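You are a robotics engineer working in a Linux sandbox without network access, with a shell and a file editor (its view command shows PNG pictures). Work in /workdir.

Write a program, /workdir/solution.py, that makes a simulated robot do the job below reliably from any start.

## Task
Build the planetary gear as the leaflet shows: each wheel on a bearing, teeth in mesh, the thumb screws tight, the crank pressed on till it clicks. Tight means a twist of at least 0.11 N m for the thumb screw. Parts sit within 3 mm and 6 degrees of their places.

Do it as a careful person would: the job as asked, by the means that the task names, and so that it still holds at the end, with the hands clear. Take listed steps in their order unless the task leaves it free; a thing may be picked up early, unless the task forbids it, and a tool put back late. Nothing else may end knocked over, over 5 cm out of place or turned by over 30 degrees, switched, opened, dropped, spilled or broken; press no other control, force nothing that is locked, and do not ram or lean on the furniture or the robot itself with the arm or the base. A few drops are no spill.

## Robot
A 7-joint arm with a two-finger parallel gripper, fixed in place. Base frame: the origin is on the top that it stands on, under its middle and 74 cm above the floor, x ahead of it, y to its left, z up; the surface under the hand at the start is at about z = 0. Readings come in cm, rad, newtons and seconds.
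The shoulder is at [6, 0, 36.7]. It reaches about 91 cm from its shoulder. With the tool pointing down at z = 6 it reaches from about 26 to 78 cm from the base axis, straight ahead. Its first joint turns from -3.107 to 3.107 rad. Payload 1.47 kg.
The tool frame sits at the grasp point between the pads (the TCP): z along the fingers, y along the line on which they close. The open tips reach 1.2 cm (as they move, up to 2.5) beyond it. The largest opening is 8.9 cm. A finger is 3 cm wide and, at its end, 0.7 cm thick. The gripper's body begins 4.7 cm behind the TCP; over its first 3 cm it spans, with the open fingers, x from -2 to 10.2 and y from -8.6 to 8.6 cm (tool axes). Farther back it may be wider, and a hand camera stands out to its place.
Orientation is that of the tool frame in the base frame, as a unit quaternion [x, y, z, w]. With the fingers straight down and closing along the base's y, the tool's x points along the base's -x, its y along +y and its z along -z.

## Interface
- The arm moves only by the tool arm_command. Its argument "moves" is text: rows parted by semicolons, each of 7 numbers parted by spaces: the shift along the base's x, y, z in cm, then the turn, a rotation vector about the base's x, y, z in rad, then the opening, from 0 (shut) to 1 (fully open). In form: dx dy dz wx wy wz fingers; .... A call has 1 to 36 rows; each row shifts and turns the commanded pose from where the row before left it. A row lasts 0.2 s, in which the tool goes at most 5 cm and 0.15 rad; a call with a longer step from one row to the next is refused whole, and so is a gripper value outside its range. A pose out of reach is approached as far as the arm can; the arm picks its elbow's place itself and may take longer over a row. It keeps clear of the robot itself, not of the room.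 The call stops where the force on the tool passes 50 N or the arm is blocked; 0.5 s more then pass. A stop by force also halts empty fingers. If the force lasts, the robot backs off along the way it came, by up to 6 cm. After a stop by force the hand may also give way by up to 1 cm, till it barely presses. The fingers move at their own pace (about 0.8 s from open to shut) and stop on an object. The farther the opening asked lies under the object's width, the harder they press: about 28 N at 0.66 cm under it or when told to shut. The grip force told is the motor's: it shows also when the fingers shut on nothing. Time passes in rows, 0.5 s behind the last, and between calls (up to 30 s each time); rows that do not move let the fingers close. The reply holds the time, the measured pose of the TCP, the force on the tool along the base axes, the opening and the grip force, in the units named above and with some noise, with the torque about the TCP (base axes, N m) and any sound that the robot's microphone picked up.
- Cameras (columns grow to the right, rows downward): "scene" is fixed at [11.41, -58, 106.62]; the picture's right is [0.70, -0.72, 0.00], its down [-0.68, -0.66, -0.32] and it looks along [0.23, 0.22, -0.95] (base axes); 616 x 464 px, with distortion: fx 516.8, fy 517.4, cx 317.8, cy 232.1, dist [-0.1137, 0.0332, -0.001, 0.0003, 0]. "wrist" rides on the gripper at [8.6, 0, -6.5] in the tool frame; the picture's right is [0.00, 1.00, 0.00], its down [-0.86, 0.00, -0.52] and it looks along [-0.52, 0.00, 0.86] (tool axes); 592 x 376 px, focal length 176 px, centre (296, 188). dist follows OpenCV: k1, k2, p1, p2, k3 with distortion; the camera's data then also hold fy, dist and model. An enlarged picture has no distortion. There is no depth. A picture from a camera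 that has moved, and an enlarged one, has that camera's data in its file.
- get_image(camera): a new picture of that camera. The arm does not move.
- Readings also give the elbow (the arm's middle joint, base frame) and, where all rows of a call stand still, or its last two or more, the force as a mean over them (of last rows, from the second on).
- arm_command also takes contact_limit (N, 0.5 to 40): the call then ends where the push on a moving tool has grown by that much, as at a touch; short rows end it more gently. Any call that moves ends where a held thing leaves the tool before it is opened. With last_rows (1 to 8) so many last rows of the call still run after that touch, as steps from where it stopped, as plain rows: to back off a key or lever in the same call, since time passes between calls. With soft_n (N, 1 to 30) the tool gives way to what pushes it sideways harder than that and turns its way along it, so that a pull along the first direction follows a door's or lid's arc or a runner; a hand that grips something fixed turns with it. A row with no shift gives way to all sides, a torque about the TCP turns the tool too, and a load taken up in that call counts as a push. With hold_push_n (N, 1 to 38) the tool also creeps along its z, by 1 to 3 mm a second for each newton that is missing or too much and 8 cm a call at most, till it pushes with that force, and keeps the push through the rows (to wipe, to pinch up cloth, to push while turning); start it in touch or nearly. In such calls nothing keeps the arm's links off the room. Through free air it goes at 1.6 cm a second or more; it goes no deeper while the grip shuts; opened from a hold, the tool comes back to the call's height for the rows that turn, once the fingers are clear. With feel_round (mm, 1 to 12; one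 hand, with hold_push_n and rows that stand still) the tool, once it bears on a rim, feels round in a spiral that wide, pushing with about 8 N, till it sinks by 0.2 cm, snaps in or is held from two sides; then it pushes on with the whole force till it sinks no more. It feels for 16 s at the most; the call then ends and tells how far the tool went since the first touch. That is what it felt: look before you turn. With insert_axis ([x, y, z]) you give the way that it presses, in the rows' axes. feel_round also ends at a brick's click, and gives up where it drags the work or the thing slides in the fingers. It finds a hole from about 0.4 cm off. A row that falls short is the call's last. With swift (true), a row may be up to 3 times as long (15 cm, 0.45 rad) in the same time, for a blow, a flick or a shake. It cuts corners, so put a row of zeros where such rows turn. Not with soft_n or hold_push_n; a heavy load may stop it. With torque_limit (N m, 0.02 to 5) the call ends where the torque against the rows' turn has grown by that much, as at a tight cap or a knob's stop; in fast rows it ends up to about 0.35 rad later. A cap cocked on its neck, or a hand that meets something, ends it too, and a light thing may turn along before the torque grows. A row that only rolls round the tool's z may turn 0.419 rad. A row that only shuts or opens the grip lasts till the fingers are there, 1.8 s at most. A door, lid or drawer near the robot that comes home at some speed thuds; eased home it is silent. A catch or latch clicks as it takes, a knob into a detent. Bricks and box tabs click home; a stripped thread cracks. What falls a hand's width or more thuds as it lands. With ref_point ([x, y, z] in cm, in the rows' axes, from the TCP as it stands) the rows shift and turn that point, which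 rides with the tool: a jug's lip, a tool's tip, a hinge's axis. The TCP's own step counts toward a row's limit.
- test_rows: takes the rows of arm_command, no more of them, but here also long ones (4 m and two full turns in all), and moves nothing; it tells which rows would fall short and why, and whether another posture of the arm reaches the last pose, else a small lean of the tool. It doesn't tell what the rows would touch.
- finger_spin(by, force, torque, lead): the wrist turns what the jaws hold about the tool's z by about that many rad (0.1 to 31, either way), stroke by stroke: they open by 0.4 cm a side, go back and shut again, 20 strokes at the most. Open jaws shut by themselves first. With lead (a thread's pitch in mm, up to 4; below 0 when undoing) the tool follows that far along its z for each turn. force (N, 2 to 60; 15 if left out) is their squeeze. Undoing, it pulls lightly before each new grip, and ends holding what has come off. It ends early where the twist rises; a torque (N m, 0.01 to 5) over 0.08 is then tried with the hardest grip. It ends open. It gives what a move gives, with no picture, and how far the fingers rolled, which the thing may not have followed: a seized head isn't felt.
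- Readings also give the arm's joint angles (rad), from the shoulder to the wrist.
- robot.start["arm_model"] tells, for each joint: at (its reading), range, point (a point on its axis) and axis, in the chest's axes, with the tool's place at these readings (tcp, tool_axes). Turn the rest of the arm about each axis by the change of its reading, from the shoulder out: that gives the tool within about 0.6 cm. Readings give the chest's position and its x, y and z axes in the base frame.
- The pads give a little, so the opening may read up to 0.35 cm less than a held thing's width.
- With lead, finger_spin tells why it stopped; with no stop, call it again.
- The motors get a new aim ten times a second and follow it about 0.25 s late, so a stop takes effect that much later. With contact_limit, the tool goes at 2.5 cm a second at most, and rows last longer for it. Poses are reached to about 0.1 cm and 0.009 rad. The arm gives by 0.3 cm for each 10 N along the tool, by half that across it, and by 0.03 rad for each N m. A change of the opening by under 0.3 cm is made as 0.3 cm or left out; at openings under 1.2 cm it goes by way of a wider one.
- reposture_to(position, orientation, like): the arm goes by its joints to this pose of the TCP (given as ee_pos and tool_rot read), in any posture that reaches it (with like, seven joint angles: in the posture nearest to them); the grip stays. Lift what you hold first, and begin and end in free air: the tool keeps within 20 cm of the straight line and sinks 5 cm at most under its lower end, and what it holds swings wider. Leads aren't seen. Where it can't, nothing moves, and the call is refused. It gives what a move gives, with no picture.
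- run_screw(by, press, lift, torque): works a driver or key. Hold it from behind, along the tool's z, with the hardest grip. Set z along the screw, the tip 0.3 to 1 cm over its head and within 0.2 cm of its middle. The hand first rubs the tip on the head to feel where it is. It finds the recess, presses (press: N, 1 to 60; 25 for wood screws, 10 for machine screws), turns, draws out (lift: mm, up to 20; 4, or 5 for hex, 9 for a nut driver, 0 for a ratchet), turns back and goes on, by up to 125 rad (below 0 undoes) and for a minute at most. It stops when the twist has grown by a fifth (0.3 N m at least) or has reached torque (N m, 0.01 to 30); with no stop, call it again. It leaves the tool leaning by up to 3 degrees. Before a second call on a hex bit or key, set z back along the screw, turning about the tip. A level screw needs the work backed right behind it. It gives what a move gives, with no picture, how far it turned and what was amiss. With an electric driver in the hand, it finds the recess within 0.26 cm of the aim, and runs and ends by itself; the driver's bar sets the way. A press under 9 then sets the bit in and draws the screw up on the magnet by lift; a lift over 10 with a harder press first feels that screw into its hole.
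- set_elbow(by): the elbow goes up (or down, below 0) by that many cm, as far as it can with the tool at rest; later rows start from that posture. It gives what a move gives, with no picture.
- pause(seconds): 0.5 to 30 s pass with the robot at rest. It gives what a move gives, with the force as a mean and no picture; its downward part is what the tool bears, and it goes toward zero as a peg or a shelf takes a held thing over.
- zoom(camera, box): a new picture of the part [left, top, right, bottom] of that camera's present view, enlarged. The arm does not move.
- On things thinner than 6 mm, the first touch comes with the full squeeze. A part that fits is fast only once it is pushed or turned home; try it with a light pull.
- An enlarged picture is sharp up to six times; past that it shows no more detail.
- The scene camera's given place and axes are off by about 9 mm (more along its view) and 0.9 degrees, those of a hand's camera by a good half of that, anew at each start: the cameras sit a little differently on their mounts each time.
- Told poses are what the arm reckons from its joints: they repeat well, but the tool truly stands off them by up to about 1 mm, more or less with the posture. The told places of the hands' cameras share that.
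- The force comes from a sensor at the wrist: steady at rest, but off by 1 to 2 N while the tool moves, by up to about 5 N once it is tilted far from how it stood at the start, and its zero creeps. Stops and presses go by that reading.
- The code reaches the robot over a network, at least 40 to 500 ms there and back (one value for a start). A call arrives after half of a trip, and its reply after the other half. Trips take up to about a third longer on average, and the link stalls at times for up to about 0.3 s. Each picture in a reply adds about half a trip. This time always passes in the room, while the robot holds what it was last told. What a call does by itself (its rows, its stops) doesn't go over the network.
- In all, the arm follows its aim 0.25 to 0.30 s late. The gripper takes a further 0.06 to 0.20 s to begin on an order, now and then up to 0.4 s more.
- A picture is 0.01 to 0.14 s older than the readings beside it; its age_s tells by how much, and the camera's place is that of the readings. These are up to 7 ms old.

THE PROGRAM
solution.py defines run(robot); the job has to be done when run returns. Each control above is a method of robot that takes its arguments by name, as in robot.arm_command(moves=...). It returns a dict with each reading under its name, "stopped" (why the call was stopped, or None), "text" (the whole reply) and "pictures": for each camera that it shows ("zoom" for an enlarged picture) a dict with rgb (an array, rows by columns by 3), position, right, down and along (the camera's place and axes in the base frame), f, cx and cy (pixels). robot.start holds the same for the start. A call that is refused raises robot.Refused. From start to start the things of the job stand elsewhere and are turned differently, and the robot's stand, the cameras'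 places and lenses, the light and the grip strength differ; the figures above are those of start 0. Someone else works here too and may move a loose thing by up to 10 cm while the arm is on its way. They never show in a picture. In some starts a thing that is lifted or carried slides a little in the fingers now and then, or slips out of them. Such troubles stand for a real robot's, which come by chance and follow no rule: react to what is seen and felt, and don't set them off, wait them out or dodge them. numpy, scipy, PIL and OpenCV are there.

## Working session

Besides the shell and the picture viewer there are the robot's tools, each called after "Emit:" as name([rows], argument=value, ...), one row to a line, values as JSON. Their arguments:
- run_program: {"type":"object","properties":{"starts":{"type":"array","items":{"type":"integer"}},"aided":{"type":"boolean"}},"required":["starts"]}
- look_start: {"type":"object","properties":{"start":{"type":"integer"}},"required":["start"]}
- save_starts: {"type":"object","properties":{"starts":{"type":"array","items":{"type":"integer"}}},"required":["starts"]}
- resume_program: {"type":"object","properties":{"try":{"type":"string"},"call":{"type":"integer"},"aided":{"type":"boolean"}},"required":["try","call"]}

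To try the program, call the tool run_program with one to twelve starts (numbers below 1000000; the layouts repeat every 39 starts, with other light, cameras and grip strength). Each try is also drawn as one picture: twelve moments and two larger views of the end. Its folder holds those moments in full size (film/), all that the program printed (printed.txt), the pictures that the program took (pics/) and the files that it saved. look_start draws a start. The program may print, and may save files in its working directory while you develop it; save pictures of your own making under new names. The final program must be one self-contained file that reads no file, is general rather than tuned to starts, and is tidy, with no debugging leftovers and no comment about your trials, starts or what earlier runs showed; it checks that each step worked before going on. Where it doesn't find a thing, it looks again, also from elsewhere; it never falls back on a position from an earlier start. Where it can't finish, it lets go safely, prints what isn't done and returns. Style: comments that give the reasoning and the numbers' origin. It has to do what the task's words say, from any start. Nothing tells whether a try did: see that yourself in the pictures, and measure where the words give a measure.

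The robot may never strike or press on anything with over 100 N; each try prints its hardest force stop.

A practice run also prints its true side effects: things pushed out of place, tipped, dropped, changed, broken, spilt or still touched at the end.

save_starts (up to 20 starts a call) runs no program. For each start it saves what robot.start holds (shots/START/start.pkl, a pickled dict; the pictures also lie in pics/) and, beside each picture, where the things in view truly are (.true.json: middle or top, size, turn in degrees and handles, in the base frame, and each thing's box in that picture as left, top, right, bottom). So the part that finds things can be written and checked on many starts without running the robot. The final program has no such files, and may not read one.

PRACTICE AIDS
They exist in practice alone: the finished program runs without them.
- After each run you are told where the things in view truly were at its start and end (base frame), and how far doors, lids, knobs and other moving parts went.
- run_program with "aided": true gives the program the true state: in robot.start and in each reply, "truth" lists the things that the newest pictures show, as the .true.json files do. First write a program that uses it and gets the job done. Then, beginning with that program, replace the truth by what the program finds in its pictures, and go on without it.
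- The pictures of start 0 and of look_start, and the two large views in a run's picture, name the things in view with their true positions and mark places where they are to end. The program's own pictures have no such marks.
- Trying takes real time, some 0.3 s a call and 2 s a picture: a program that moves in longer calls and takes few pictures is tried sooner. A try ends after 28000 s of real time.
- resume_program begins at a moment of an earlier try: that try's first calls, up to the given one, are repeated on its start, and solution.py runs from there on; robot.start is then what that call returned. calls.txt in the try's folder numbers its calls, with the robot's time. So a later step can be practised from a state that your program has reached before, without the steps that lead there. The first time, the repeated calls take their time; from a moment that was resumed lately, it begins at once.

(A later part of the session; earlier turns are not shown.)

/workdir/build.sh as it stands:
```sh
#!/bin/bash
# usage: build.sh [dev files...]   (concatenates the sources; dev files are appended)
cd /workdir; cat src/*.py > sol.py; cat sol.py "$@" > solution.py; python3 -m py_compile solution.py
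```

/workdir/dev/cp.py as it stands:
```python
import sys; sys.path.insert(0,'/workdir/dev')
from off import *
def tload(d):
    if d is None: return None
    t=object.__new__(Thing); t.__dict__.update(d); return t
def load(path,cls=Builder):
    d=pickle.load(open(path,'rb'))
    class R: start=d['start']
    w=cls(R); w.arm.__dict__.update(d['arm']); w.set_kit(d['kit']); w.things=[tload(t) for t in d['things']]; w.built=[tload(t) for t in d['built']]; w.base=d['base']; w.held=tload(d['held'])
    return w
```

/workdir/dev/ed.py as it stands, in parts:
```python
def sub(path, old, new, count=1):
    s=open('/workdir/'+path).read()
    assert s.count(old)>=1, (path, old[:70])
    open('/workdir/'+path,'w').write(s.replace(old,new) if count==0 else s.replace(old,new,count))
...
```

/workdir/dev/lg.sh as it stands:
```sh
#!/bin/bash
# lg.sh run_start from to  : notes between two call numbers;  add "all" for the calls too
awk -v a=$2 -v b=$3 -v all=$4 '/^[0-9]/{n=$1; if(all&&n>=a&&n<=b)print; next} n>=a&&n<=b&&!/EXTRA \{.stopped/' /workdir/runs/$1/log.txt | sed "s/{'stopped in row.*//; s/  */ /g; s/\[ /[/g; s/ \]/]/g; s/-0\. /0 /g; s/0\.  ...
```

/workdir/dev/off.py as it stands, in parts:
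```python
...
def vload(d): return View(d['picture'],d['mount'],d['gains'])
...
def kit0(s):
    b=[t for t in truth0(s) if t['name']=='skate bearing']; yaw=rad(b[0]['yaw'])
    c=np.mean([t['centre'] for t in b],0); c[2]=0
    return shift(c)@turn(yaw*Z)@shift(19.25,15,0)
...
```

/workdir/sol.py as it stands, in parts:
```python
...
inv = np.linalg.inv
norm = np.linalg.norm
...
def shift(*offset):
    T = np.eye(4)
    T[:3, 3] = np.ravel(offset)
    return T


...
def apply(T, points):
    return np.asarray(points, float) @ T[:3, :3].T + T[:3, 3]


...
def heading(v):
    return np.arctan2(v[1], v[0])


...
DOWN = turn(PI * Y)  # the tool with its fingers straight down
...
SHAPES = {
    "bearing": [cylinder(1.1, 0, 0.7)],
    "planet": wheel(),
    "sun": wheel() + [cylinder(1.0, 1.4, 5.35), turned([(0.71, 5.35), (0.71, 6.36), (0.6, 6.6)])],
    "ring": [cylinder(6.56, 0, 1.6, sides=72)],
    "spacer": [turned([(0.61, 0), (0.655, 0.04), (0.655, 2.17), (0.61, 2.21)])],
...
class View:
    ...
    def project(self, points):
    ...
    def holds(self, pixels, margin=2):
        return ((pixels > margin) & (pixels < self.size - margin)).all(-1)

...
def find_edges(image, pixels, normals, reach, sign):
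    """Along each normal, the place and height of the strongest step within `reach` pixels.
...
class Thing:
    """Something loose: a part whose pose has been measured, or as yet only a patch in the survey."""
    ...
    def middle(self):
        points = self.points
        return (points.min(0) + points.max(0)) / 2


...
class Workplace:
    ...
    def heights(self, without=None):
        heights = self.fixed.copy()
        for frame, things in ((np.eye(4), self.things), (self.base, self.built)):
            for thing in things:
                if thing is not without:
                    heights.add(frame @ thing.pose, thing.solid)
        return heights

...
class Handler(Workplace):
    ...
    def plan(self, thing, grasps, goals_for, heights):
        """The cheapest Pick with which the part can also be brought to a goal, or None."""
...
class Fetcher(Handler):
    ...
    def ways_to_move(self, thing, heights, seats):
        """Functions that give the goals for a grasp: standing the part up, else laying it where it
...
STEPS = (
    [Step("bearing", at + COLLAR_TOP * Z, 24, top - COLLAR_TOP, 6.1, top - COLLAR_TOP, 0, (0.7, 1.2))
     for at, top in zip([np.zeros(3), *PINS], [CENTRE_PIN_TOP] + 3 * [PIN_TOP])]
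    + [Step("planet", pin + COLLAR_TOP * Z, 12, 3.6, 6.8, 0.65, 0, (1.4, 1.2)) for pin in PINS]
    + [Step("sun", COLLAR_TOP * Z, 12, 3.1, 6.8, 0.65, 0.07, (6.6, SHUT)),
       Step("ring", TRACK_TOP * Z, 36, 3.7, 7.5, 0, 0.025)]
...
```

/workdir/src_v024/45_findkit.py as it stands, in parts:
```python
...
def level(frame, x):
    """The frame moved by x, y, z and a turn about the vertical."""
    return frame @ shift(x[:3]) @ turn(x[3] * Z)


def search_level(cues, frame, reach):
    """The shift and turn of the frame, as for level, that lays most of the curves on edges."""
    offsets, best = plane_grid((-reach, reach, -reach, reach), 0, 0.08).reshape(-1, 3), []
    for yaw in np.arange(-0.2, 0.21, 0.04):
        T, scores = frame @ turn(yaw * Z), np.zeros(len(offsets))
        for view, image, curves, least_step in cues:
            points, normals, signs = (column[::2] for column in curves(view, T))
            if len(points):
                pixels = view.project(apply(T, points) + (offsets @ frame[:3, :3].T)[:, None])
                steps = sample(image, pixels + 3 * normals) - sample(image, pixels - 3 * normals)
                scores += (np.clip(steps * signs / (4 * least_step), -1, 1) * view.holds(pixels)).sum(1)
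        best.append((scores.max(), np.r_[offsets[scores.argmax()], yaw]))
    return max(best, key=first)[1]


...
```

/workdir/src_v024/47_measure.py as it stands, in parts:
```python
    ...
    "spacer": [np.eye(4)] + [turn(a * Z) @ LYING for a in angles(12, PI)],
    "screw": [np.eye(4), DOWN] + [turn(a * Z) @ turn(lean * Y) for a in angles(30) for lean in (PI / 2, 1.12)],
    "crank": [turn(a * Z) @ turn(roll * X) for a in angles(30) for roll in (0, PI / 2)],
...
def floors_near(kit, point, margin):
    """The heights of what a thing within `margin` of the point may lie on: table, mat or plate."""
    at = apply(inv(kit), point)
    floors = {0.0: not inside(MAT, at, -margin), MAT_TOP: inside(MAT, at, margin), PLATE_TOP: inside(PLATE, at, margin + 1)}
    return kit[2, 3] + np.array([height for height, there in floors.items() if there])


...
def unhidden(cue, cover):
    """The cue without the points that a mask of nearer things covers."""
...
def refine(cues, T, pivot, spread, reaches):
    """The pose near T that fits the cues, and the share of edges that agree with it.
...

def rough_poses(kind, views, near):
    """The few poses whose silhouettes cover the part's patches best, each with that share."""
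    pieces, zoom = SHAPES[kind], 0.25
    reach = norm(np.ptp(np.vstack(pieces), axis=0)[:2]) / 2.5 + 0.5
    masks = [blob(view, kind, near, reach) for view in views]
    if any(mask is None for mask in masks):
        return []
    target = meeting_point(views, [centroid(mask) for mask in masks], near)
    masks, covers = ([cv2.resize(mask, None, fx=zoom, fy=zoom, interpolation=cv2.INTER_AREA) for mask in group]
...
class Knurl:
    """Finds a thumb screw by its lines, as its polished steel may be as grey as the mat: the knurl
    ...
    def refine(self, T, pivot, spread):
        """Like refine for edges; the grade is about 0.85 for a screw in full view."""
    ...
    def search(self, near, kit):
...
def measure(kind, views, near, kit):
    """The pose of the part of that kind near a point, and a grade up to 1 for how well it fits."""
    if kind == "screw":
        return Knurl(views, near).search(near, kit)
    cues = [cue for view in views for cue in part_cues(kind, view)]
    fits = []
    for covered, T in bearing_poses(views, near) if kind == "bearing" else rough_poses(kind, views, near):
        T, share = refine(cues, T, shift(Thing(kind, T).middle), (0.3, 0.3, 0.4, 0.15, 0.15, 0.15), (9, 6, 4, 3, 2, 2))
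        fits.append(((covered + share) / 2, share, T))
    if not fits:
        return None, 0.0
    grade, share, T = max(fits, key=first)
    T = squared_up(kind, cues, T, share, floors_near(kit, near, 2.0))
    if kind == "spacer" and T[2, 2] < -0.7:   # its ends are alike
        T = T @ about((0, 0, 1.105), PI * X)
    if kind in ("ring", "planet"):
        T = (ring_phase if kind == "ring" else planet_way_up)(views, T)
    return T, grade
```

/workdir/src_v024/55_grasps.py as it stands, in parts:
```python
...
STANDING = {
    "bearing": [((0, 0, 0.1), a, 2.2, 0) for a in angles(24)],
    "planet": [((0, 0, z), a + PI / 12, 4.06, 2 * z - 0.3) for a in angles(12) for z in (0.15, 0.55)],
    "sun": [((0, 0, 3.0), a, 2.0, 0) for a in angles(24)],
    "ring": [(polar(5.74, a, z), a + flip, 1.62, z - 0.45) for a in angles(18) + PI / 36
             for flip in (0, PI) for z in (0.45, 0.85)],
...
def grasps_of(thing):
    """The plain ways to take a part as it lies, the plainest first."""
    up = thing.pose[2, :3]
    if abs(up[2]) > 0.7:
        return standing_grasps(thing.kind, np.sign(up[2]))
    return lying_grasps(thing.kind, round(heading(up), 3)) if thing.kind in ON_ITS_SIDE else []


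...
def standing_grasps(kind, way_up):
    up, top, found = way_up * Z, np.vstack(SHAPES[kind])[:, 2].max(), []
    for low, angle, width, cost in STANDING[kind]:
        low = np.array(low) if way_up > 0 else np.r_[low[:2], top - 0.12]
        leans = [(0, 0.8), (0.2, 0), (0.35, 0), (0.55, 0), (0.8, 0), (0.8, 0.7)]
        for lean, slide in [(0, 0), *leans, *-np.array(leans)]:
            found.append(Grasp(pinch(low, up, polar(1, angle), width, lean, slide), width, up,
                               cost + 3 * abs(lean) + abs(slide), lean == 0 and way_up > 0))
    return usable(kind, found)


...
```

View /workdir/v/a.png

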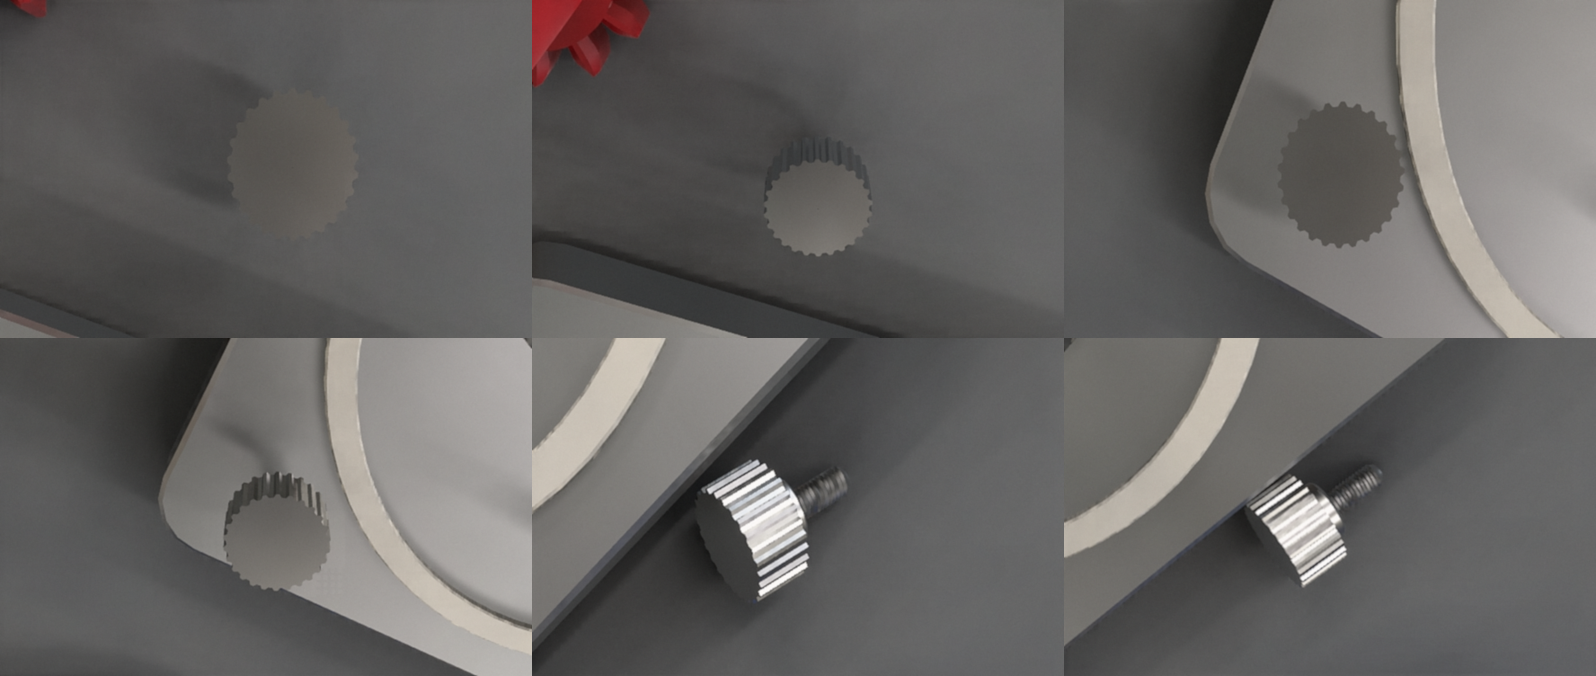

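```bash
cd /workdir; python3 - <<'E'
import sys; sys.path.insert(0,'dev')
from ed import *
sub('src/45_findkit.py','''                scores += (np.clip(steps * signs / (4 * least_step), -1, 1) * view.holds(pixels)).sum(1)
''','''                steps = np.where(signs == 0, abs(steps), steps * signs)
                scores += (np.clip(steps / (4 * least_step), -1, 1) * view.holds(pixels)).sum(1)
''')
sub('src/47_measure.py','''def rough_poses(''','''def upright_screw(views, near, kit):
    """Like measure, for a screw that stands on its tip: it shows only a blank face with a rim."""
    cues, fits = [unhidden((view, view.light, head_curves, 0.015), view.cover) for view in views], []
    for floor in floors_near(kit, near, 2.0):
        T = shift(*near[:2], floor)
        T = level(T, search_level(cues, T, 1.5))
        T, share = refine(cues, T, shift(T[:3, 3]), (0.1, 0.1, 0.05, 1e-4, 1e-4, 1e-4), (4, 3, 2, 1.5))
        lines = [find_edges(view.light, view.project(apply(T, points)), normals, 3, 0)[1] > 0.03 for view in views
                 for points, normals, _ in (rim(view, T, radius, SCREW_TOP, 0) for radius in (0.25, 0.5, 0.72))]
        fits.append((T, share - 2 * np.mean(lines)))
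    return max(fits, key=second)


def rough_poses(''')
E
./build.sh; cat > dev/t_x.py <<'E'
import sys; sys.path.insert(0,'/workdir/dev')
from cp import *
for f in sorted(glob.glob('/workdir/runs/02[1234]_start*/ex*.pkl')):
    d=pickle.load(open(f,'rb'))
    if d['kind']!='screw' or len(d['views'])>2: continue
    V=[vload(v) for v in d['views']]; th=tload(d['thing']); kit=d['kit']
    near=th.middle if th.measured else np.r_[th.middle[:2],floors_near(kit,th.middle,0).max()+.8]
    t0=time.time(); T,g=upright_screw(V,near,kit)
    if g>.25: print(f[14:],apply(inv(kit),near).round(1),f'{g:.2f} {(inv(kit)@T)[:3,3].round(2)}',round(time.time()-t0,1),flush=True)
    else: print('.',end='')
E
timeout 550 python3 dev/t_x.py
```

```text
..................................................021_start2/ex1032.pkl [0.4 8.5 3.6] 0.54 [0.77 9.34 0.8 ] 0.3
....021_start2/ex1068.pkl [0.7 8.4 3.6] 0.54 [0.77 9.33 0.81] 0.3
021_start2/ex1080.pkl [-4.6 15.5  0.8] 0.30 [-4.91 14.42 -0.01] 0.2
...021_start2/ex1118.pkl [0.6 8.6 1.6] 0.55 [0.76 9.35 0.81] 0.4
021_start2/ex1122.pkl [ 0.4 13.3  0.8] 0.32 [ 1.04 12.41  0.8 ] 0.4
.021_start2/ex1130.pkl [-4.6 13.3  0.8] 0.33 [-5.29 14.09  0.  ] 0.3
021_start2/ex1134.pkl [-4.6 15.5  0.8] 0.26 [-4.4  14.47  0.  ] 0.2
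.........021_start2/ex1175.pkl [0.6 8.6 1.6] 0.61 [0.76 9.33 0.79] 0.4
..........021_start2/ex1264.pkl [-6.2 -6.3  3.6] 0.36 [-5.26 -6.47  2.81] 0.3
.021_start2/ex1272.pkl [0.9 8.8 1.6] 0.54 [0.75 9.34 0.8 ] 0.3
.021_start2/ex1280.pkl [-8.6 15.4  0.8] 0.27 [-7.37 14.58  0.01] 0.2
....021_start2/ex1330.pkl [0.4 8.5 3.6] 0.57 [0.74 9.34 0.8 ] 0.4
...021_start2/ex1346.pkl [-4.5 15.5  0.8] 0.39 [-5.18 14.62 -0.01] 0.2
..............................................022_start0/ex1423.pkl [10.7  2.4  1.6] 0.71 [10.98  2.14  0.8 ] 0.2
.............022_start0/ex1482.pkl [-5.7  5.6  3.6] 0.65 [-5.4   5.44  2.76] 0.3
.........................022_start2/ex1246.pkl [-8.8 -3.2  1.6] 0.55 [-8.57 -3.09  0.83] 0.3
..............022_start2/ex727.pkl [-4.6 15.6  0.8] 0.33 [-4.69 14.69  0.01] 0.2
022_start2/ex731.pkl [-5.4  5.5  3.6] 0.53 [-5.51  5.61  2.79] 0.4
..022_start2/ex847.pkl [10.7  2.1  1.6] 0.52 [11.06  1.91  0.78] 0.2
.........................................................................
```

```bash
cd /workdir; sed -i 's/(0.1, 0.1, 0.05, 1e-4, 1e-4, 1e-4), (4, 3, 2, 1.5))\n        lines/XX/' src/47_measure.py; python3 - <<'E'
import sys; sys.path.insert(0,'dev')
from ed import *
sub('src/47_measure.py','(0.1, 0.1, 0.05, 1e-4, 1e-4, 1e-4), (4, 3, 2, 1.5))','(0.1, 0.1, 0.05, 1e-4, 1e-4, 1e-4), (4, 3, 2.3))')
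E
./build.sh; sed -i 's/g>.25/g>.4/' dev/t_x.py; timeout 550 python3 dev/t_x.py
```

```text
..................................................021_start2/ex1032.pkl [0.4 8.5 3.6] 0.85 [0.77 9.34 0.81] 0.3
....021_start2/ex1068.pkl [0.7 8.4 3.6] 0.77 [0.78 9.33 0.82] 0.3
021_start2/ex1080.pkl [-4.6 15.5  0.8] 0.40 [-4.91 14.42 -0.02] 0.2
...021_start2/ex1118.pkl [0.6 8.6 1.6] 0.73 [0.76 9.35 0.81] 0.3
021_start2/ex1122.pkl [ 0.4 13.3  0.8] 0.42 [ 1.04 12.4   0.79] 0.3
.021_start2/ex1130.pkl [-4.6 13.3  0.8] 0.42 [-5.29 14.09  0.  ] 0.3
..........021_start2/ex1175.pkl [0.6 8.6 1.6] 0.88 [0.76 9.33 0.79] 0.3
............021_start2/ex1272.pkl [0.9 8.8 1.6] 0.82 [0.76 9.34 0.81] 0.3
......021_start2/ex1330.pkl [0.4 8.5 3.6] 0.92 [0.75 9.35 0.81] 0.3
...021_start2/ex1346.pkl [-4.5 15.5  0.8] 0.45 [-5.19 14.63  0.  ] 0.1
..............................................022_start0/ex1423.pkl [10.7  2.4  1.6] 0.83 [10.99  2.14  0.81] 0.1
.............022_start0/ex1482.pkl [-5.7  5.6  3.6] 0.83 [-5.4   5.44  2.74] 0.3
.........................022_start2/ex1246.pkl [-8.8 -3.2  1.6] 0.70 [-8.58 -3.09  0.84] 0.3
..............022_start2/ex727.pkl [-4.6 15.6  0.8] 0.43 [-4.68 14.68  0.02] 0.1
022_start2/ex731.pkl [-5.4  5.5  3.6] 0.73 [-5.52  5.6   2.79] 0.3
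..022_start2/ex847.pkl [10.7  2.1  1.6] 0.70 [11.06  1.91  0.78] 0.1
.........................................................................
```

```bash
cd /workdir; python3 - <<'E'
import sys; sys.path.insert(0,'dev')
from ed import *
sub('src/47_measure.py','        return Knurl(views, near).search(near, kit)\n','        return max(Knurl(views, near).search(near, kit), upright_screw(views, near, kit), key=second)\n')
sub('src/47_measure.py','"screw": [np.eye(4), DOWN] +','"screw": [DOWN] +')
sub('src/55_grasps.py','''    up, top, found = way_up * Z, np.vstack(SHAPES[kind])[:, 2].max(), []
    for low, angle, width, cost in STANDING[kind]:''','''    up, top, found = way_up * Z, np.vstack(SHAPES[kind])[:, 2].max(), []
    fitting_lean = -0.55 if kind == "screw" else 0   # the camera has to see a screw from the side
    for low, angle, width, cost in STANDING[kind]:''')
sub('src/55_grasps.py','lean == 0 and way_up > 0))','lean == fitting_lean and way_up > 0))')
E
./build.sh; cat > dev/t_x.py <<'E'
import sys; sys.path.insert(0,'/workdir/dev')
from cp import *
for s,ex in ((2,847),(2,731),(2,1246),(0,1423),(0,1482)):
    w=load(f'/workdir/runs/022_start{s}/cp_13.pkl'); d=pickle.load(open(f'/workdir/runs/022_start{s}/ex{ex}.pkl','rb'))
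    V=[vload(v) for v in d['views']]; th=tload(d['thing']); kit=d['kit']
    near=np.r_[th.middle[:2],floors_near(kit,th.middle,0).max()+.8]
    T,g=measure('screw',V,near,kit); th=Thing('screw',T); w.things=[t for t in w.things if norm((t.middle-th.middle)[:2])>2]+[th]; H=w.heights(th)
    seats=[w.base@x for x in w.seats(STEPS[13])]
    p=w.plan(th,[g for g in grasps_of(th) if g.fitting],lambda g:seats,H)
    print(s,ex,round(g,2),(inv(kit)@T)[:3,3],p and (p.grasp.cost,p.opening,(T@p.grasp.pose)[2,:3]), [x.__name__ for x in w.ways_to_move(th,H,seats)])
E
python3 dev/t_x.py
```

```text
2 847 0.7 [11.06   1.914  0.78 ] (np.float64(1.6500000000000001), 3.0999999999999996, array([-0.523, -0.   , -0.853])) ['toppling', 'elsewhere']
2 731 0.73 [-5.518  5.603  2.785] (np.float64(1.6500000000000001), 3.0999999999999996, array([-0.523,  0.   , -0.853])) ['toppling', 'elsewhere']
2 1246 0.7 [-8.578 -3.094  0.837] (np.float64(1.6500000000000001), 3.0999999999999996, array([-0.523, -0.   , -0.853])) ['toppling', 'elsewhere']
0 1423 0.83 [10.992  2.142  0.812] (np.float64(1.6500000000000001), 3.0999999999999996, array([-0.523,  0.   , -0.853])) ['toppling', 'elsewhere']
0 1482 0.83 [-5.404  5.436  2.743] (np.float64(1.6500000000000001), 3.0999999999999996, array([-0.523,  0.   , -0.853])) ['toppling', 'elsewhere']
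```

```bash
cd /workdir; timeout 500 python3 dev/fake2.py "range(120,122)" 2>&1 | tail -8; ./build.sh dev/hooks.py dev/d2.py
```

```text
120 t 1656 calls 943 pics 159 30 (be,82,4) (be,87,4) (be,51,2) (be,49,1) (pl,49,1) (pl,55,1) (pl,87,3) (su,49,2) (ri,37,4) (sp,66,5) (sp,59,4) (sp,28,2) (ca,30,1) (sc,260,5) (sc,261,3) (sc,260,4) (cr,114,5)
121 t 1662 calls 938 pics 157 30 (be,81,4) (be,97,4) (be,50,2) (be,45,1) (pl,55,1) (pl,49,1) (pl,91,1) (su,61,1) (ri,41,1) (sp,88,50) (sp,63,3) (sp,28,2) (ca,36,0) (sc,232,1) (sc,262,3) (sc,225,1) (cr,125,6)
```

Emit:
run_program(starts=[2,15], aided=true)

```text
start 2: the program ran to its end; ended at 2307 s after 1334 calls; force stops 0; side effects: none; picture: runs/025_start2/film.png
truly, at the start (base frame, cm): skate bearing middle [2.7, -27.0, 1.8], turned -45.0 degrees; skate bearing middle [6.6, -30.9, 1.8], turned -45.0 degrees; skate bearing middle [10.5, -34.8, 1.8], turned -45.0 degrees; skate bearing middle [14.4, -38.7, 1.8], turned -45.0 degrees; planet gear middle [8.1, -22.6, 1.5], turned -45.0 degrees; brass spacer middle [41.9, -30.8, 1.9], turned 50.0 degrees; planet gear middle [10.8, -44.5, 1.1], turned -11.0 degrees; brass spacer middle [55.0, -48.5, 1.9], turned 101.0 degrees; planet gear middle [16.7, -29.4, 1.5], turned 132.0 degrees; brass spacer middle [48.1, -65.6, 1.1], turned 151.0 degrees; sun gear middle [-4.6, -29.1, 3.7], turned -177.0 degrees; ring gear middle [21.8, -19.2, 1.6], turned -45.0 degrees; carrier bridge middle [51.0, -39.3, 1.2], turned 9.0 degrees; thumb screw middle [44.8, -66.6, 1.7], turned 10.0 degrees; thumb screw middle [51.4, -61.5, 1.0], turned 40.0 degrees; thumb screw middle [44.7, -59.3, 1.7], turned 68.0 degrees
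truly, at the end (base frame, cm): skate bearing middle [2.7, -27.0, 1.8], turned -45.0 degrees; skate bearing middle [6.6, -30.9, 1.8], turned -45.0 degrees; skate bearing middle [10.5, -34.8, 1.8], turned -45.0 degrees; skate bearing middle [14.4, -38.7, 1.8], turned -45.0 degrees; planet gear middle [8.1, -22.6, 1.5], turned -45.0 degrees; brass spacer middle [41.9, -30.8, 1.9], turned 50.0 degrees; planet gear middle [10.8, -44.5, 1.1], turned -11.0 degrees; brass spacer middle [55.0, -48.5, 1.9], turned 101.0 degrees; planet gear middle [16.7, -29.4, 1.5], turned 132.0 degrees; brass spacer middle [48.1, -65.6, 1.1], turned 151.0 degrees; sun gear middle [-4.6, -29.1, 3.7], turned -177.0 degrees; ring gear middle [21.8, -19.2, 1.6], turned -45.0 degrees; carrier bridge middle [51.0, -39.3, 1.2], turned 9.0 degrees; thumb screw middle [33.5, -39.3, 7.3], turned -61.0 degrees; thumb screw middle [29.2, -34.8, 7.3], turned 139.0 degrees; thumb screw middle [44.7, -59.3, 1.7], turned 68.0 degrees
[13 screw fell to [11.1  1.8  2.1]] screw: the fingers closed to 2.1 cm on the screw
screw: the fingers closed to 2.1 cm on the screw
screw: the fingers closed to 2.2 cm on the screw
screw: the fingers closed to 2.1 cm on the screw
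screw: the screw is no longer where it was
13 FAILED gave up 1247
[14 screw fell to [11.1  1.8  2.1]] screw: the fingers closed to 2.2 cm on the screw
screw: the fingers closed to 2.2 cm on the screw
14 ok 2094; [15 screw fell to [-8.4 -3.1  2.1]] 15 ok 2306;

start 15: the program ran to its end; ended at 423 s after 234 calls; force stops 0; side effects: none; picture: runs/025_start15/film.png
truly, at the start (base frame, cm): skate bearing middle [2.7, -27.0, 1.8], turned -45.0 degrees; skate bearing middle [6.6, -30.9, 1.8], turned -45.0 degrees; skate bearing middle [10.5, -34.8, 1.8], turned -45.0 degrees; skate bearing middle [14.3, -38.7, 1.8], turned -45.0 degrees; planet gear middle [5.8, -39.5, 1.2], turned 33.0 degrees; brass spacer middle [44.2, -62.3, 1.9], turned -91.0 degrees; planet gear middle [19.3, -44.3, 1.5], turned 162.0 degrees; brass spacer middle [30.0, -60.0, 1.9], turned -62.0 degrees; planet gear middle [18.0, -31.2, 1.5], turned 120.0 degrees; brass spacer middle [47.7, -36.5, 1.9], turned 32.0 degrees; sun gear middle [24.0, -59.0, 3.6], turned -134.0 degrees; ring gear middle [21.8, -19.2, 1.6], turned -45.0 degrees; carrier bridge middle [52.6, -42.0, 1.2], turned -105.0 degrees; thumb screw middle [33.8, -20.8, 1.7], turned 93.0 degrees; thumb screw middle [34.9, -68.6, 0.9], turned -89.0 degrees; thumb screw middle [55.3, -50.6, 1.7], turned 173.0 degrees
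truly, at the end (base frame, cm): skate bearing middle [2.7, -27.0, 1.8], turned -45.0 degrees; skate bearing middle [6.6, -30.9, 1.8], turned -45.0 degrees; skate bearing middle [10.5, -34.8, 1.8], turned -45.0 degrees; skate bearing middle [35.3, -33.3, 3.4], turned -45.0 degrees; planet gear middle [35.3, -33.2, 3.7], turned -135.0 degrees; brass spacer middle [44.2, -62.3, 1.9], turned -91.0 degrees; planet gear middle [19.3, -44.3, 1.5], turned 162.0 degrees; brass spacer middle [30.0, -60.0, 1.9], turned -62.0 degrees; planet gear middle [18.0, -31.2, 1.5], turned 120.0 degrees; brass spacer middle [47.6, -36.5, 1.9], turned 32.0 degrees; sun gear middle [24.0, -59.0, 3.6], turned -134.0 degrees; ring gear middle [21.8, -19.2, 1.6], turned -45.0 degrees; carrier bridge middle [52.6, -42.0, 1.2], turned -105.0 degrees; thumb screw middle [33.8, -20.8, 1.7], turned 93.0 degrees; thumb screw middle [34.9, -68.6, 0.9], turned -89.0 degrees; thumb screw middle [55.3, -50.6, 1.7], turned 173.0 degrees
tilt 90; tilt 0; 1 ok 255; 4 ok 421;
```

```bash
cd /workdir; W=190 dev/lg.sh 025_start2 95 260 | grep -v "step\|tap" | head -40;  W=190 dev/lg.sh 025_start2 104 116 all
```

```text
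# survey 4 [('spa', 24, 8, 0.6), ('spa', 2, 10, 0.7), ('car', 15, 11, 0.8), ('cra', 6, -15, 0.9), ('scr', 20, -5, 1.2)]
# CHECKPOINT 13 call 102
# examine 121 screw 0.23 merit 1.25 [21.71 -8.11 5.33] tilt 49.31
# survey 6 [('spa', 32, -8, 0.7), ('spa', 24, 8, 0.6), ('spa', 2, 10, 0.7), ('car', 15, 11, 0.8), ('cra', 6, -15, 0.9), ('scr', 20, -5, 0.3), ('scr', 25, 14, 1.3)]
# examine 153 screw 0.34 merit 1.26 [22.41 14.27 0.81] tilt 88.91
# survey 2 [('spa', 24, 8, 0.6), ('car', 15, 11, 0.8), ('scr', 22, 14, 1.3)]
# examine 177 screw 0.33 merit 1.27 [21.62 14.29 0.95] tilt 92.69
# survey 2 [('spa', 24, 8, 0.6), ('car', 15, 11, 0.8), ('scr', 22, 14, 0.3)]
# examine 185 screw 0.32 merit 0.32 [20.29 -4.98 2.97] tilt 170.37
# examine 190 screw 0.24 merit 0.31 [20.23 14.27 0.2] tilt 64.17
# survey 1 [('spa', 24, 8, 0.6), ('car', 15, 11, 0.8)]
# survey 1 [('spa', 2, 10, 0.7)]
# survey 1 []
# survey 1 [('cra', 6, -15, 0.9)]
# survey 1 []
# survey 1 [('rin', -20, 3, 0.8)]
# survey 1 [('spa', 32, -8, 0.6)]
# survey 1 [('pla', -8, -22, 0.9), ('pla', -15, -8, 0.8), ('bea', -10, -16, 1.3), ('bea', -16, -16, 1.3)]
# survey 1 [('scr', -27, 12, 1.2)]
# examine 226 screw 0.38 merit 1.23 [-25.01 11.79 0.85] tilt 92.16
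# survey 2 [('rin', -20, 3, 0.8), ('scr', -29, 12, 1.2), ('scr', -22, 12, 1.2)]
# examine 248 screw 0.37 merit 1.23 [-23.61 11.85 0.85] tilt 90.93
# survey 2 [('rin', -20, 3, 0.8)]
# survey 1 [('pla', -26, -9, 0.8), ('sun', -30, -23, 1.0), ('bea', -27, -16, 1.4), ('bea', -21, -16, 1.3)]
# survey 1 []
# survey 1 []
104 zoom
105 3 t174.4 [41.04 -52.72 10.17] F[-0.9 0.1 -0.3] T[-0.03 -0.14 0.0] o8.84 g0.1 q[-1.0 0.8 -0.0 1.5 0.0 0.8 -0.1] 
106 zoom
107 3 t177.7 [48.1 -47.33 10.42] F[-0.5 0.3 0.0] T[-0.04 -0.08 -0.01] o8.84 g0.1 q[-0.8 0.8 -0.0 1.5 0.0 0.8 0.1] 
108 3 {lim8} t179.8 [48.21 -47.08 9.28] F[-0.6 0.2 -0.5] T[-0.03 -0.1 0.0] o8.84 g0.0 q[-0.8 0.9 -0.0 1.5 0.0 0.8 0.1] 
109 zoom
110 9 t182.4 [37.31 -43.6 10.3] F[-0.7 0.1 -0.3] T[-0.02 -0.08 0.01] o8.84 g0.0 q[-1.1 0.6 0.1 2.0 -0.1 0.6 -0.8] 
111 3 {lim8} t183.7 [37.36 -43.66 9.34] F[-0.8 0.0 -0.2] T[0.01 -0.13 0.02] o8.84 g0.0 q[-1.1 0.6 0.1 2.0 -0.1 0.6 -0.8] 
112 zoom
113 14 t187.4 [31.24 -56.25 10.36] F[-0.9 0.1 -0.2] T[-0.02 -0.14 -0.01] o8.84 g0.0 q[-1.4 0.8 0.4 1.6 -0.4 0.8 -2.2] 
114 3 {lim8} t188.7 [31.22 -56.25 9.36] F[-0.6 0.1 0.0] T[-0.03 -0.09 0.0] o8.84 g0.1 q[-1.4 0.8 0.3 1.6 -0.4 0.8 -2.1] 
115 zoom
116 21 t193.7 [30.65 -52.52 10.33] F[-0.7 0.0 -0.3] T[0.0 -0.12 0.0] o8.84 g0.0 q[-1.0 0.7 -0.1 1.8 0.1 0.7 -0.1] 
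```

```bash
cd /workdir; head -42 runs/025_start2/log.txt | cut -c1-170; echo; head -40 runs/022_start2/log.txt | cut -c1-170; python3 - <<'E'
import sys; sys.path.insert(0,'dev')
from cp import *
for r in ('022','025'):
    w=load(f'runs/{r}_start2/cp_13.pkl'); K=inv(kit0(2))@w.kit; print(r,K[:3,3],np.degrees(heading(K[:3,0])),w.arm.mount,w.arm.bias)
E
```

```text
1 arm_com 13  t5.6 [41.33 -37.11 29.55] F[0.2 0.4 -0.1] T[-0.07 0.02 -0.01] o8.88 g0.1 q[-1.1 0.2 0.3 1.9 -0.1 1.1 1.7]  
2 zoom
3 arm_com 14  t10.3 [29.15 -32.14 12.59] F[0.1 -0.1 0.4] T[0.02 0.03 0.0] o8.88 g0.0 q[-0.6 0.2 -0.4 2.8 -0.3 -0.3 0.2]  
4 arm_com 2  t11.4 [29.15 -32.14 12.59] F[0.1 -0.1 0.5] T[0.01 0.03 0.01] o8.88 g0.0 q[-0.6 0.2 -0.4 2.8 -0.3 -0.3 0.2]  
5 zoom
6 arm_com 7  t13.6 [25.95 -39.76 13.95] F[0.2 0.2 -0.1] T[-0.04 0.03 -0.01] o8.88 g0.1 q[-1.2 0.3 0.1 2.3 -0.0 0.6 -0.1]  
7 arm_com 2  t14.7 [25.93 -39.77 13.96] F[0.0 0.2 0.0] T[-0.03 0.0 -0.01] o8.88 g0.2 q[-1.2 0.3 0.1 2.3 -0.0 0.6 -0.1]  
8 zoom
9 arm_com 4  t16.3 [37.35 -31.54 14.02] F[-0.1 -0.1 -0.3] T[0.02 -0.02 0.0] o8.88 g0.1 q[-0.9 0.3 0.2 2.3 -0.1 0.6 0.2]  
10 arm_com 2  t17.4 [37.31 -31.52 14.05] F[0.2 0.0 -0.1] T[0.0 0.03 0.0] o8.88 g0.2 q[-1.0 0.3 0.2 2.3 -0.1 0.6 0.2]  
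11 zoom
12 arm_com 5  t19.2 [33.7 -38.59 15.72] F[0.0 0.2 -0.3] T[-0.02 0.01 0.0] o8.88 g0.0 q[-1.0 0.5 0.1 1.9 -0.0 1.1 0.0]  
13 arm_com 2  t20.3 [33.74 -38.56 15.72] F[0.0 0.2 -0.3] T[-0.01 0.01 -0.01] o8.88 g0.1 q[-1.0 0.5 0.1 1.9 -0.0 1.1 0.0]  
14 zoom
15 arm_com 16  t24.3 [28.17 -33.39 13.0] F[0.1 0.2 -0.1] T[-0.04 0.0 0.0] o8.88 g0.1 q[-0.9 0.2 -0.1 2.5 0.0 0.5 1.0]  
16 arm_com 2  t25.4 [28.19 -33.4 13.01] F[0.1 0.2 -0.1] T[-0.03 0.0 0.0] o8.88 g0.1 q[-0.9 0.2 -0.1 2.5 0.0 0.5 1.0]  
17 zoom
18 arm_com 9  t28.1 [33.2 -39.51 13.98] F[0.3 0.0 -0.2] T[-0.03 0.04 0.0] o8.88 g0.0 q[-0.8 0.3 -0.2 2.2 0.1 0.6 2.1]  
19 arm_com 2  t29.1 [33.2 -39.47 13.99] F[-0.1 -0.1 -0.2] T[0.0 -0.01 -0.01] o8.88 g0.0 q[-0.8 0.3 -0.2 2.2 0.1 0.6 2.1]  
20 zoom
21 repostu 1  t33.7 [33.23 -39.46 13.98] F[0.2 0.1 -0.3] T[-0.01 0.02 0.0] o8.88 g0.0 q[-0.8 0.3 -0.2 2.2 0.1 0.6 -1.0]  
22 arm_com 3  t35.0 [30.41 -31.64 13.06] F[0.4 0.4 0.1] T[-0.06 0.07 0.0] o8.88 g0.0 q[-0.8 0.2 -0.1 2.5 0.1 0.5 -1.1]  
23 arm_com 2  t36.0 [30.41 -31.69 13.05] F[0.1 0.3 -0.1] T[-0.04 0.0 0.0] o8.88 g0.1 q[-0.8 0.2 -0.1 2.5 0.1 0.5 -1.1]  
24 zoom
25 arm_com 9  t38.7 [34.77 -38.41 13.95] F[0.0 0.3 0.0] T[-0.04 0.0 0.0] o8.88 g0.1 q[-0.9 0.3 0.0 2.2 -0.0 0.6 -2.2]  
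26 arm_com 2  t39.7 [34.75 -38.39 13.96] F[0.1 0.3 0.1] T[-0.04 0.0 0.0] o8.88 g0.1 q[-0.9 0.3 0.0 2.2 -0.0 0.6 -2.2]  
27 zoom
28 arm_com 13  t43.7 [-2.93 -28.01 20.08] F[0.2 0.3 -0.4] T[-0.04 0.03 0.01] o8.88 g0.1 q[-1.4 -0.2 -0.4 2.6 -0.1 1.0 -2.5]  
29 zoom
30 arm_com 15  t47.8 [8.81 -32.93 21.56] F[0.0 0.0 -0.1] T[-0.02 -0.01 0.0] o8.88 g0.1 q[-1.5 -0.3 -0.0 2.7 -0.0 0.7 -0.6]  
31 zoom
32 arm_com 5  t50.7 [20.16 -44.64 21.55] F[0.0 0.0 0.0] T[0.01 -0.01 -0.01] o8.88 g0.0 q[-1.3 0.1 0.1 2.2 -0.0 0.8 -0.4]  
33 zoom
34 arm_com 6  t53.8 [31.23 -56.38 21.54] F[0.0 0.3 -0.1] T[-0.05 -0.01 -0.01] o8.88 g0.0 q[-1.2 0.6 0.1 1.5 -0.1 1.0 -0.2]  
35 zoom
36 arm_com 4  t55.8 [40.99 -66.29 19.58] F[0.2 0.4 0.0] T[-0.06 0.03 -0.01] o8.88 g0.1 q[-1.1 1.0 0.1 1.0 -0.1 0.9 -0.2]  
37 zoom
38 arm_com 6  t58.9 [57.69 -51.38 19.61] F[0.1 0.2 -0.3] T[-0.05 0.01 0.0] o8.88 g0.1 q[-0.8 0.9 0.1 1.2 -0.1 0.8 0.1]  
39 zoom
40 arm_com 4  t61.7 [48.67 -40.82 21.5] F[0.0 0.1 -0.3] T[-0.02 -0.01 -0.01] o8.88 g0.0 q[-0.9 0.5 0.1 1.7 -0.1 1.0 0.2]  
41 zoom
42 arm_com 6  t64.2 [37.93 -28.9 21.53] F[-0.1 0.0 0.0] T[0.0 0.0 -0.01] o8.88 g0.0 q[-0.9 0.0 0.1 2.3 -0.0 0.8 0.1]  

1 arm_com 13  t5.8 [41.35 -37.05 29.55] F[0.2 -0.1 -0.2] T[0.0 0.02 0.0] o8.88 g0.1 q[-1.1 0.2 0.3 1.9 -0.1 1.1 1.7]  
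2 zoom
3 arm_com 14  t9.8 [29.17 -32.16 12.59] F[0.0 0.0 0.1] T[0.0 0.0 0.01] o8.88 g0.0 q[-0.6 0.2 -0.5 2.8 -0.4 -0.3 0.3]  
4 arm_com 2  t10.8 [29.19 -32.19 12.61] F[0.0 0.0 0.0] T[-0.01 -0.01 0.0] o8.88 g0.2 q[-0.6 0.2 -0.5 2.8 -0.4 -0.3 0.3]  
5 zoom
6 arm_com 7  t13.1 [25.97 -39.77 14.03] F[0.1 0.2 -0.5] T[-0.05 0.01 -0.01] o8.88 g0.1 q[-1.1 0.3 -0.0 2.3 0.0 0.6 -0.2]  
7 arm_com 2  t14.2 [25.95 -39.75 14.03] F[0.1 0.5 -0.4] T[-0.08 0.0 0.0] o8.88 g0.1 q[-1.1 0.2 -0.0 2.3 0.0 0.6 -0.2]  
8 zoom
9 arm_com 4  t16.0 [37.31 -31.5 13.98] F[0.2 0.4 0.0] T[-0.08 0.02 0.0] o8.88 g0.0 q[-0.8 0.2 0.0 2.3 -0.0 0.6 0.2]  
10 arm_com 2  t17.0 [37.27 -31.55 13.98] F[0.1 0.3 -0.1] T[-0.06 0.01 -0.01] o8.88 g0.2 q[-0.8 0.2 0.0 2.3 -0.0 0.6 0.2]  
11 zoom
12 arm_com 5  t18.9 [33.78 -38.53 15.78] F[0.0 0.2 -0.3] T[-0.03 0.02 -0.01] o8.88 g0.0 q[-0.9 0.5 -0.0 1.9 0.0 1.1 -0.0]  
13 arm_com 2  t19.9 [33.7 -38.6 15.75] F[0.3 0.4 -0.4] T[-0.05 0.05 0.0] o8.88 g0.1 q[-0.9 0.5 -0.0 1.9 0.0 1.1 -0.0]  
14 zoom
15 arm_com 9  t22.6 [28.24 -33.2 13.02] F[-0.2 0.1 -0.2] T[-0.02 -0.03 -0.01] o8.88 g0.1 q[-0.8 0.2 -0.2 2.5 0.1 0.5 1.0]  
16 arm_com 2  t23.7 [28.24 -33.22 13.02] F[-0.2 -0.1 0.0] T[0.0 -0.05 -0.01] o8.88 g0.1 q[-0.8 0.2 -0.2 2.5 0.1 0.5 1.0]  
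17 zoom
18 arm_com 10  t26.5 [33.26 -39.58 13.97] F[0.3 0.5 0.3] T[-0.08 0.03 -0.02] o8.88 g0.0 q[-0.7 0.4 -0.3 2.2 0.2 0.6 2.0]  
19 arm_com 2  t27.6 [33.2 -39.52 13.96] F[0.1 0.3 -0.1] T[-0.06 0.0 -0.01] o8.88 g0.0 q[-0.7 0.4 -0.3 2.2 0.2 0.6 2.0]  
20 zoom
21 repostu 1  t32.1 [33.16 -39.49 13.93] F[0.1 0.3 -0.2] T[-0.06 0.01 -0.01] o8.88 g0.1 q[-0.7 0.4 -0.3 2.2 0.2 0.6 -1.1]  
22 arm_com 3  t33.4 [30.5 -31.67 13.02] F[0.2 0.1 0.0] T[-0.01 0.02 -0.01] o8.88 g0.0 q[-0.6 0.2 -0.3 2.5 0.1 0.5 -1.1]  
23 arm_com 2  t34.5 [30.5 -31.72 13.01] F[0.0 0.0 -0.4] T[-0.01 0.0 -0.02] o8.88 g0.1 q[-0.6 0.2 -0.3 2.5 0.1 0.5 -1.1]  
24 zoom
25 arm_com 9  t37.1 [34.72 -38.36 14.03] F[-0.1 0.3 -0.7] T[-0.06 -0.02 0.01] o8.88 g0.1 q[-0.8 0.3 -0.1 2.2 0.1 0.6 -2.2]  
26 arm_com 2  t38.2 [34.7 -38.36 14.03] F[0.0 0.5 -0.4] T[-0.09 0.0 0.01] o8.88 g0.1 q[-0.8 0.3 -0.1 2.2 0.1 0.6 -2.2]  
27 zoom
28 arm_com 10  t41.8 [-1.67 -30.46 19.68] F[0.2 0.3 -0.3] T[-0.04 0.03 0.0] o8.88 g0.1 q[-1.3 -0.1 -0.5 2.5 -0.1 1.0 -2.8]  
29 zoom
30 arm_com 17  t46.4 [8.79 -33.79 21.56] F[-0.1 0.1 -0.1] T[-0.02 -0.02 0.0] o8.88 g0.0 q[-1.3 -0.3 -0.2 2.7 -0.1 0.7 -0.6]  
31 zoom
32 arm_com 5  t49.4 [20.68 -44.91 21.5] F[0.1 0.6 0.0] T[-0.1 0.01 -0.01] o8.88 g0.1 q[-1.2 0.2 -0.1 2.2 0.0 0.8 -0.4]  
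33 zoom
34 arm_com 6  t51.9 [32.13 -56.25 21.47] F[-0.1 0.4 0.0] T[-0.08 -0.03 0.0] o8.88 g0.1 q[-1.2 0.6 0.0 1.5 -0.0 1.0 -0.3]  
35 zoom
36 arm_com 4  t54.0 [42.48 -65.83 19.74] F[-0.3 -0.6 0.6] T[0.08 -0.03 0.0] o8.88 g0.1 q[-1.1 1.0 0.0 1.0 -0.0 0.9 -0.2]  
37 zoom
38 arm_com 6  t57.1 [58.65 -49.94 19.43] F[0.2 0.3 -0.1] T[-0.05 0.02 -0.02] o8.88 g0.1 q[-0.8 0.9 0.0 1.2 -0.0 0.8 0.1]  
39 zoom
40 arm_com 4  t59.1 [49.0 -40.04 21.45] F[-0.5 -0.2 -0.6] T[0.03 -0.07 0.01] o8.88 g0.0 q[-0.8 0.5 0.1 1.7 -0.0 0.9 0.1]  
022 [-0.109  0.01  -0.086] -0.6620714391307343 [ 0.449  0.382  0.524 -0.004 -0.005 -0.   ] [-0.007  0.095 -0.008 -0.     0.001  0.   ]
025 [-0.103  0.011 -0.037] -3.0404720701609467 [ 0.472  0.461  0.485 -0.001 -0.006 -0.   ] [-0.007  0.085 -0.003  0.     0.001 -0.   ]
```

```bash
cd /workdir; ls runs/025_start2/pics | head -30; cat dev/t_survey.py | head -30; cat dev/t_leaf.py | head -30; W=150 dev/lg.sh 025_start2 0 2000 | grep locate
```

```text
000_scene.json
000_scene.png
000_wrist.json
000_wrist.png
003_zoom.json
003_zoom.png
007_zoom.json
007_zoom.png
010_zoom.json
010_zoom.png
014_zoom.json
014_zoom.png
017_zoom.json
017_zoom.png
021_zoom.json
021_zoom.png
024_zoom.json
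024_zoom.png
029_zoom.json
029_zoom.png
033_zoom.json
033_zoom.png
035_zoom.json
035_zoom.png
038_zoom.json
038_zoom.png
040_zoom.json
040_zoom.png
043_zoom.json
043_zoom.png
import sys; sys.path.insert(0,'/workdir/dev')
from off import *
ims=[]
for s in STARTS:
    D=data(s); t0=time.time(); S=Survey(D['kit'])
    for b,d in D['survey']: S.add(b,vload(d),D["kit"],[])
    T=S.things(); out={}
    tr=[t for t in D['truth'] if t['name'] in KIND]+[t for t,_ in D['close'] if t['name']=='crank']
    for th in sorted(T,key=lambda t:-t.merit):
        d=min(norm((np.array(t['centre'])-th.middle)[:2]) for t in tr if KIND[t['name']]==th.kind)
        k=apply(inv(D['kit']),th.middle)
        out.setdefault(th.kind,[]).append(f"{th.merit:.2f}"+(f"/{d:.1f}" if d<2.5 else f"X({k[0]:.0f},{k[1]:.0f})"))
    print(s,round(time.time()-t0,1),' | '.join(k[:3]+' '+' '.join(v) for k,v in sorted(out.items())))
    if s in (2,12): ims+=[Image.fromarray(np.clip(S.maps[n][::-1]*f,0,255).astype(np.uint8)) for n,f in(('stripes',6000),('seal',300))]
mont(ims,'v/a.png',2,0.7)
import sys,re,os; sys.path.insert(0,'/workdir/dev')
from cp import *
def survey_views(run):
    L=open(run+'/log.txt').read().split('# survey 10')[0]; k=len(re.findall(r'^(\d+) zoom',L,re.M)); ns=sorted(int(os.path.basename(f).split('_')[0]) for f in glob.glob(run+'/pics/*_zoom.png'))[k-10:k]
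    w=load(run+'/cp_0.pkl'); return w,[View(loadpic(f'{run}/pics/{n:03d}_zoom'),w.arm.mount,w.arm.gains) for n in ns]
if __name__=='__main__':
  rows=[]
  for run in sorted(glob.glob('/workdir/runs/02[01]_start*')):
    try: w,views=survey_views(run)
    except Exception as e: print(run,e); continue
    S=Survey(w.kit); out=np.zeros((120,720,3),np.uint8)
    for b,v in list(zip(TILES,views))[5:]:
        c=int((b[0]-S.BOX[0])/S.CELL); f=S.first_line(v,b); S.foot[c:c+len(f)]=f
        im,kn=v.from_above(v.rgb,w.kit,(b[0],b[1],11,26),0,0.125)
        x0=int((b[0]+45)*8); out[:,x0:x0+128]=np.clip(im*kn[...,None],0,255).astype(np.uint8)
    x=np.arange(720)/8-45; y=S.leaflet_foot(x); out[((y-11)*8).astype(int),np.arange(720)]=(255,0,0)
    rows.append(out[::-1,60:].copy())
  rows+=[0*rows[0]]*(-len(rows)%3); n=len(rows)//3
  Image.fromarray(np.hstack([np.vstack(rows[i*n:i*n+n]) for i in range(3)])).save('v/a.png')
# locate 1207 [0.02 -0.02 0.05] 0.01 0.69
# locate 1322 [-0.07 0.07 -0.03] 0.01 0.86
```

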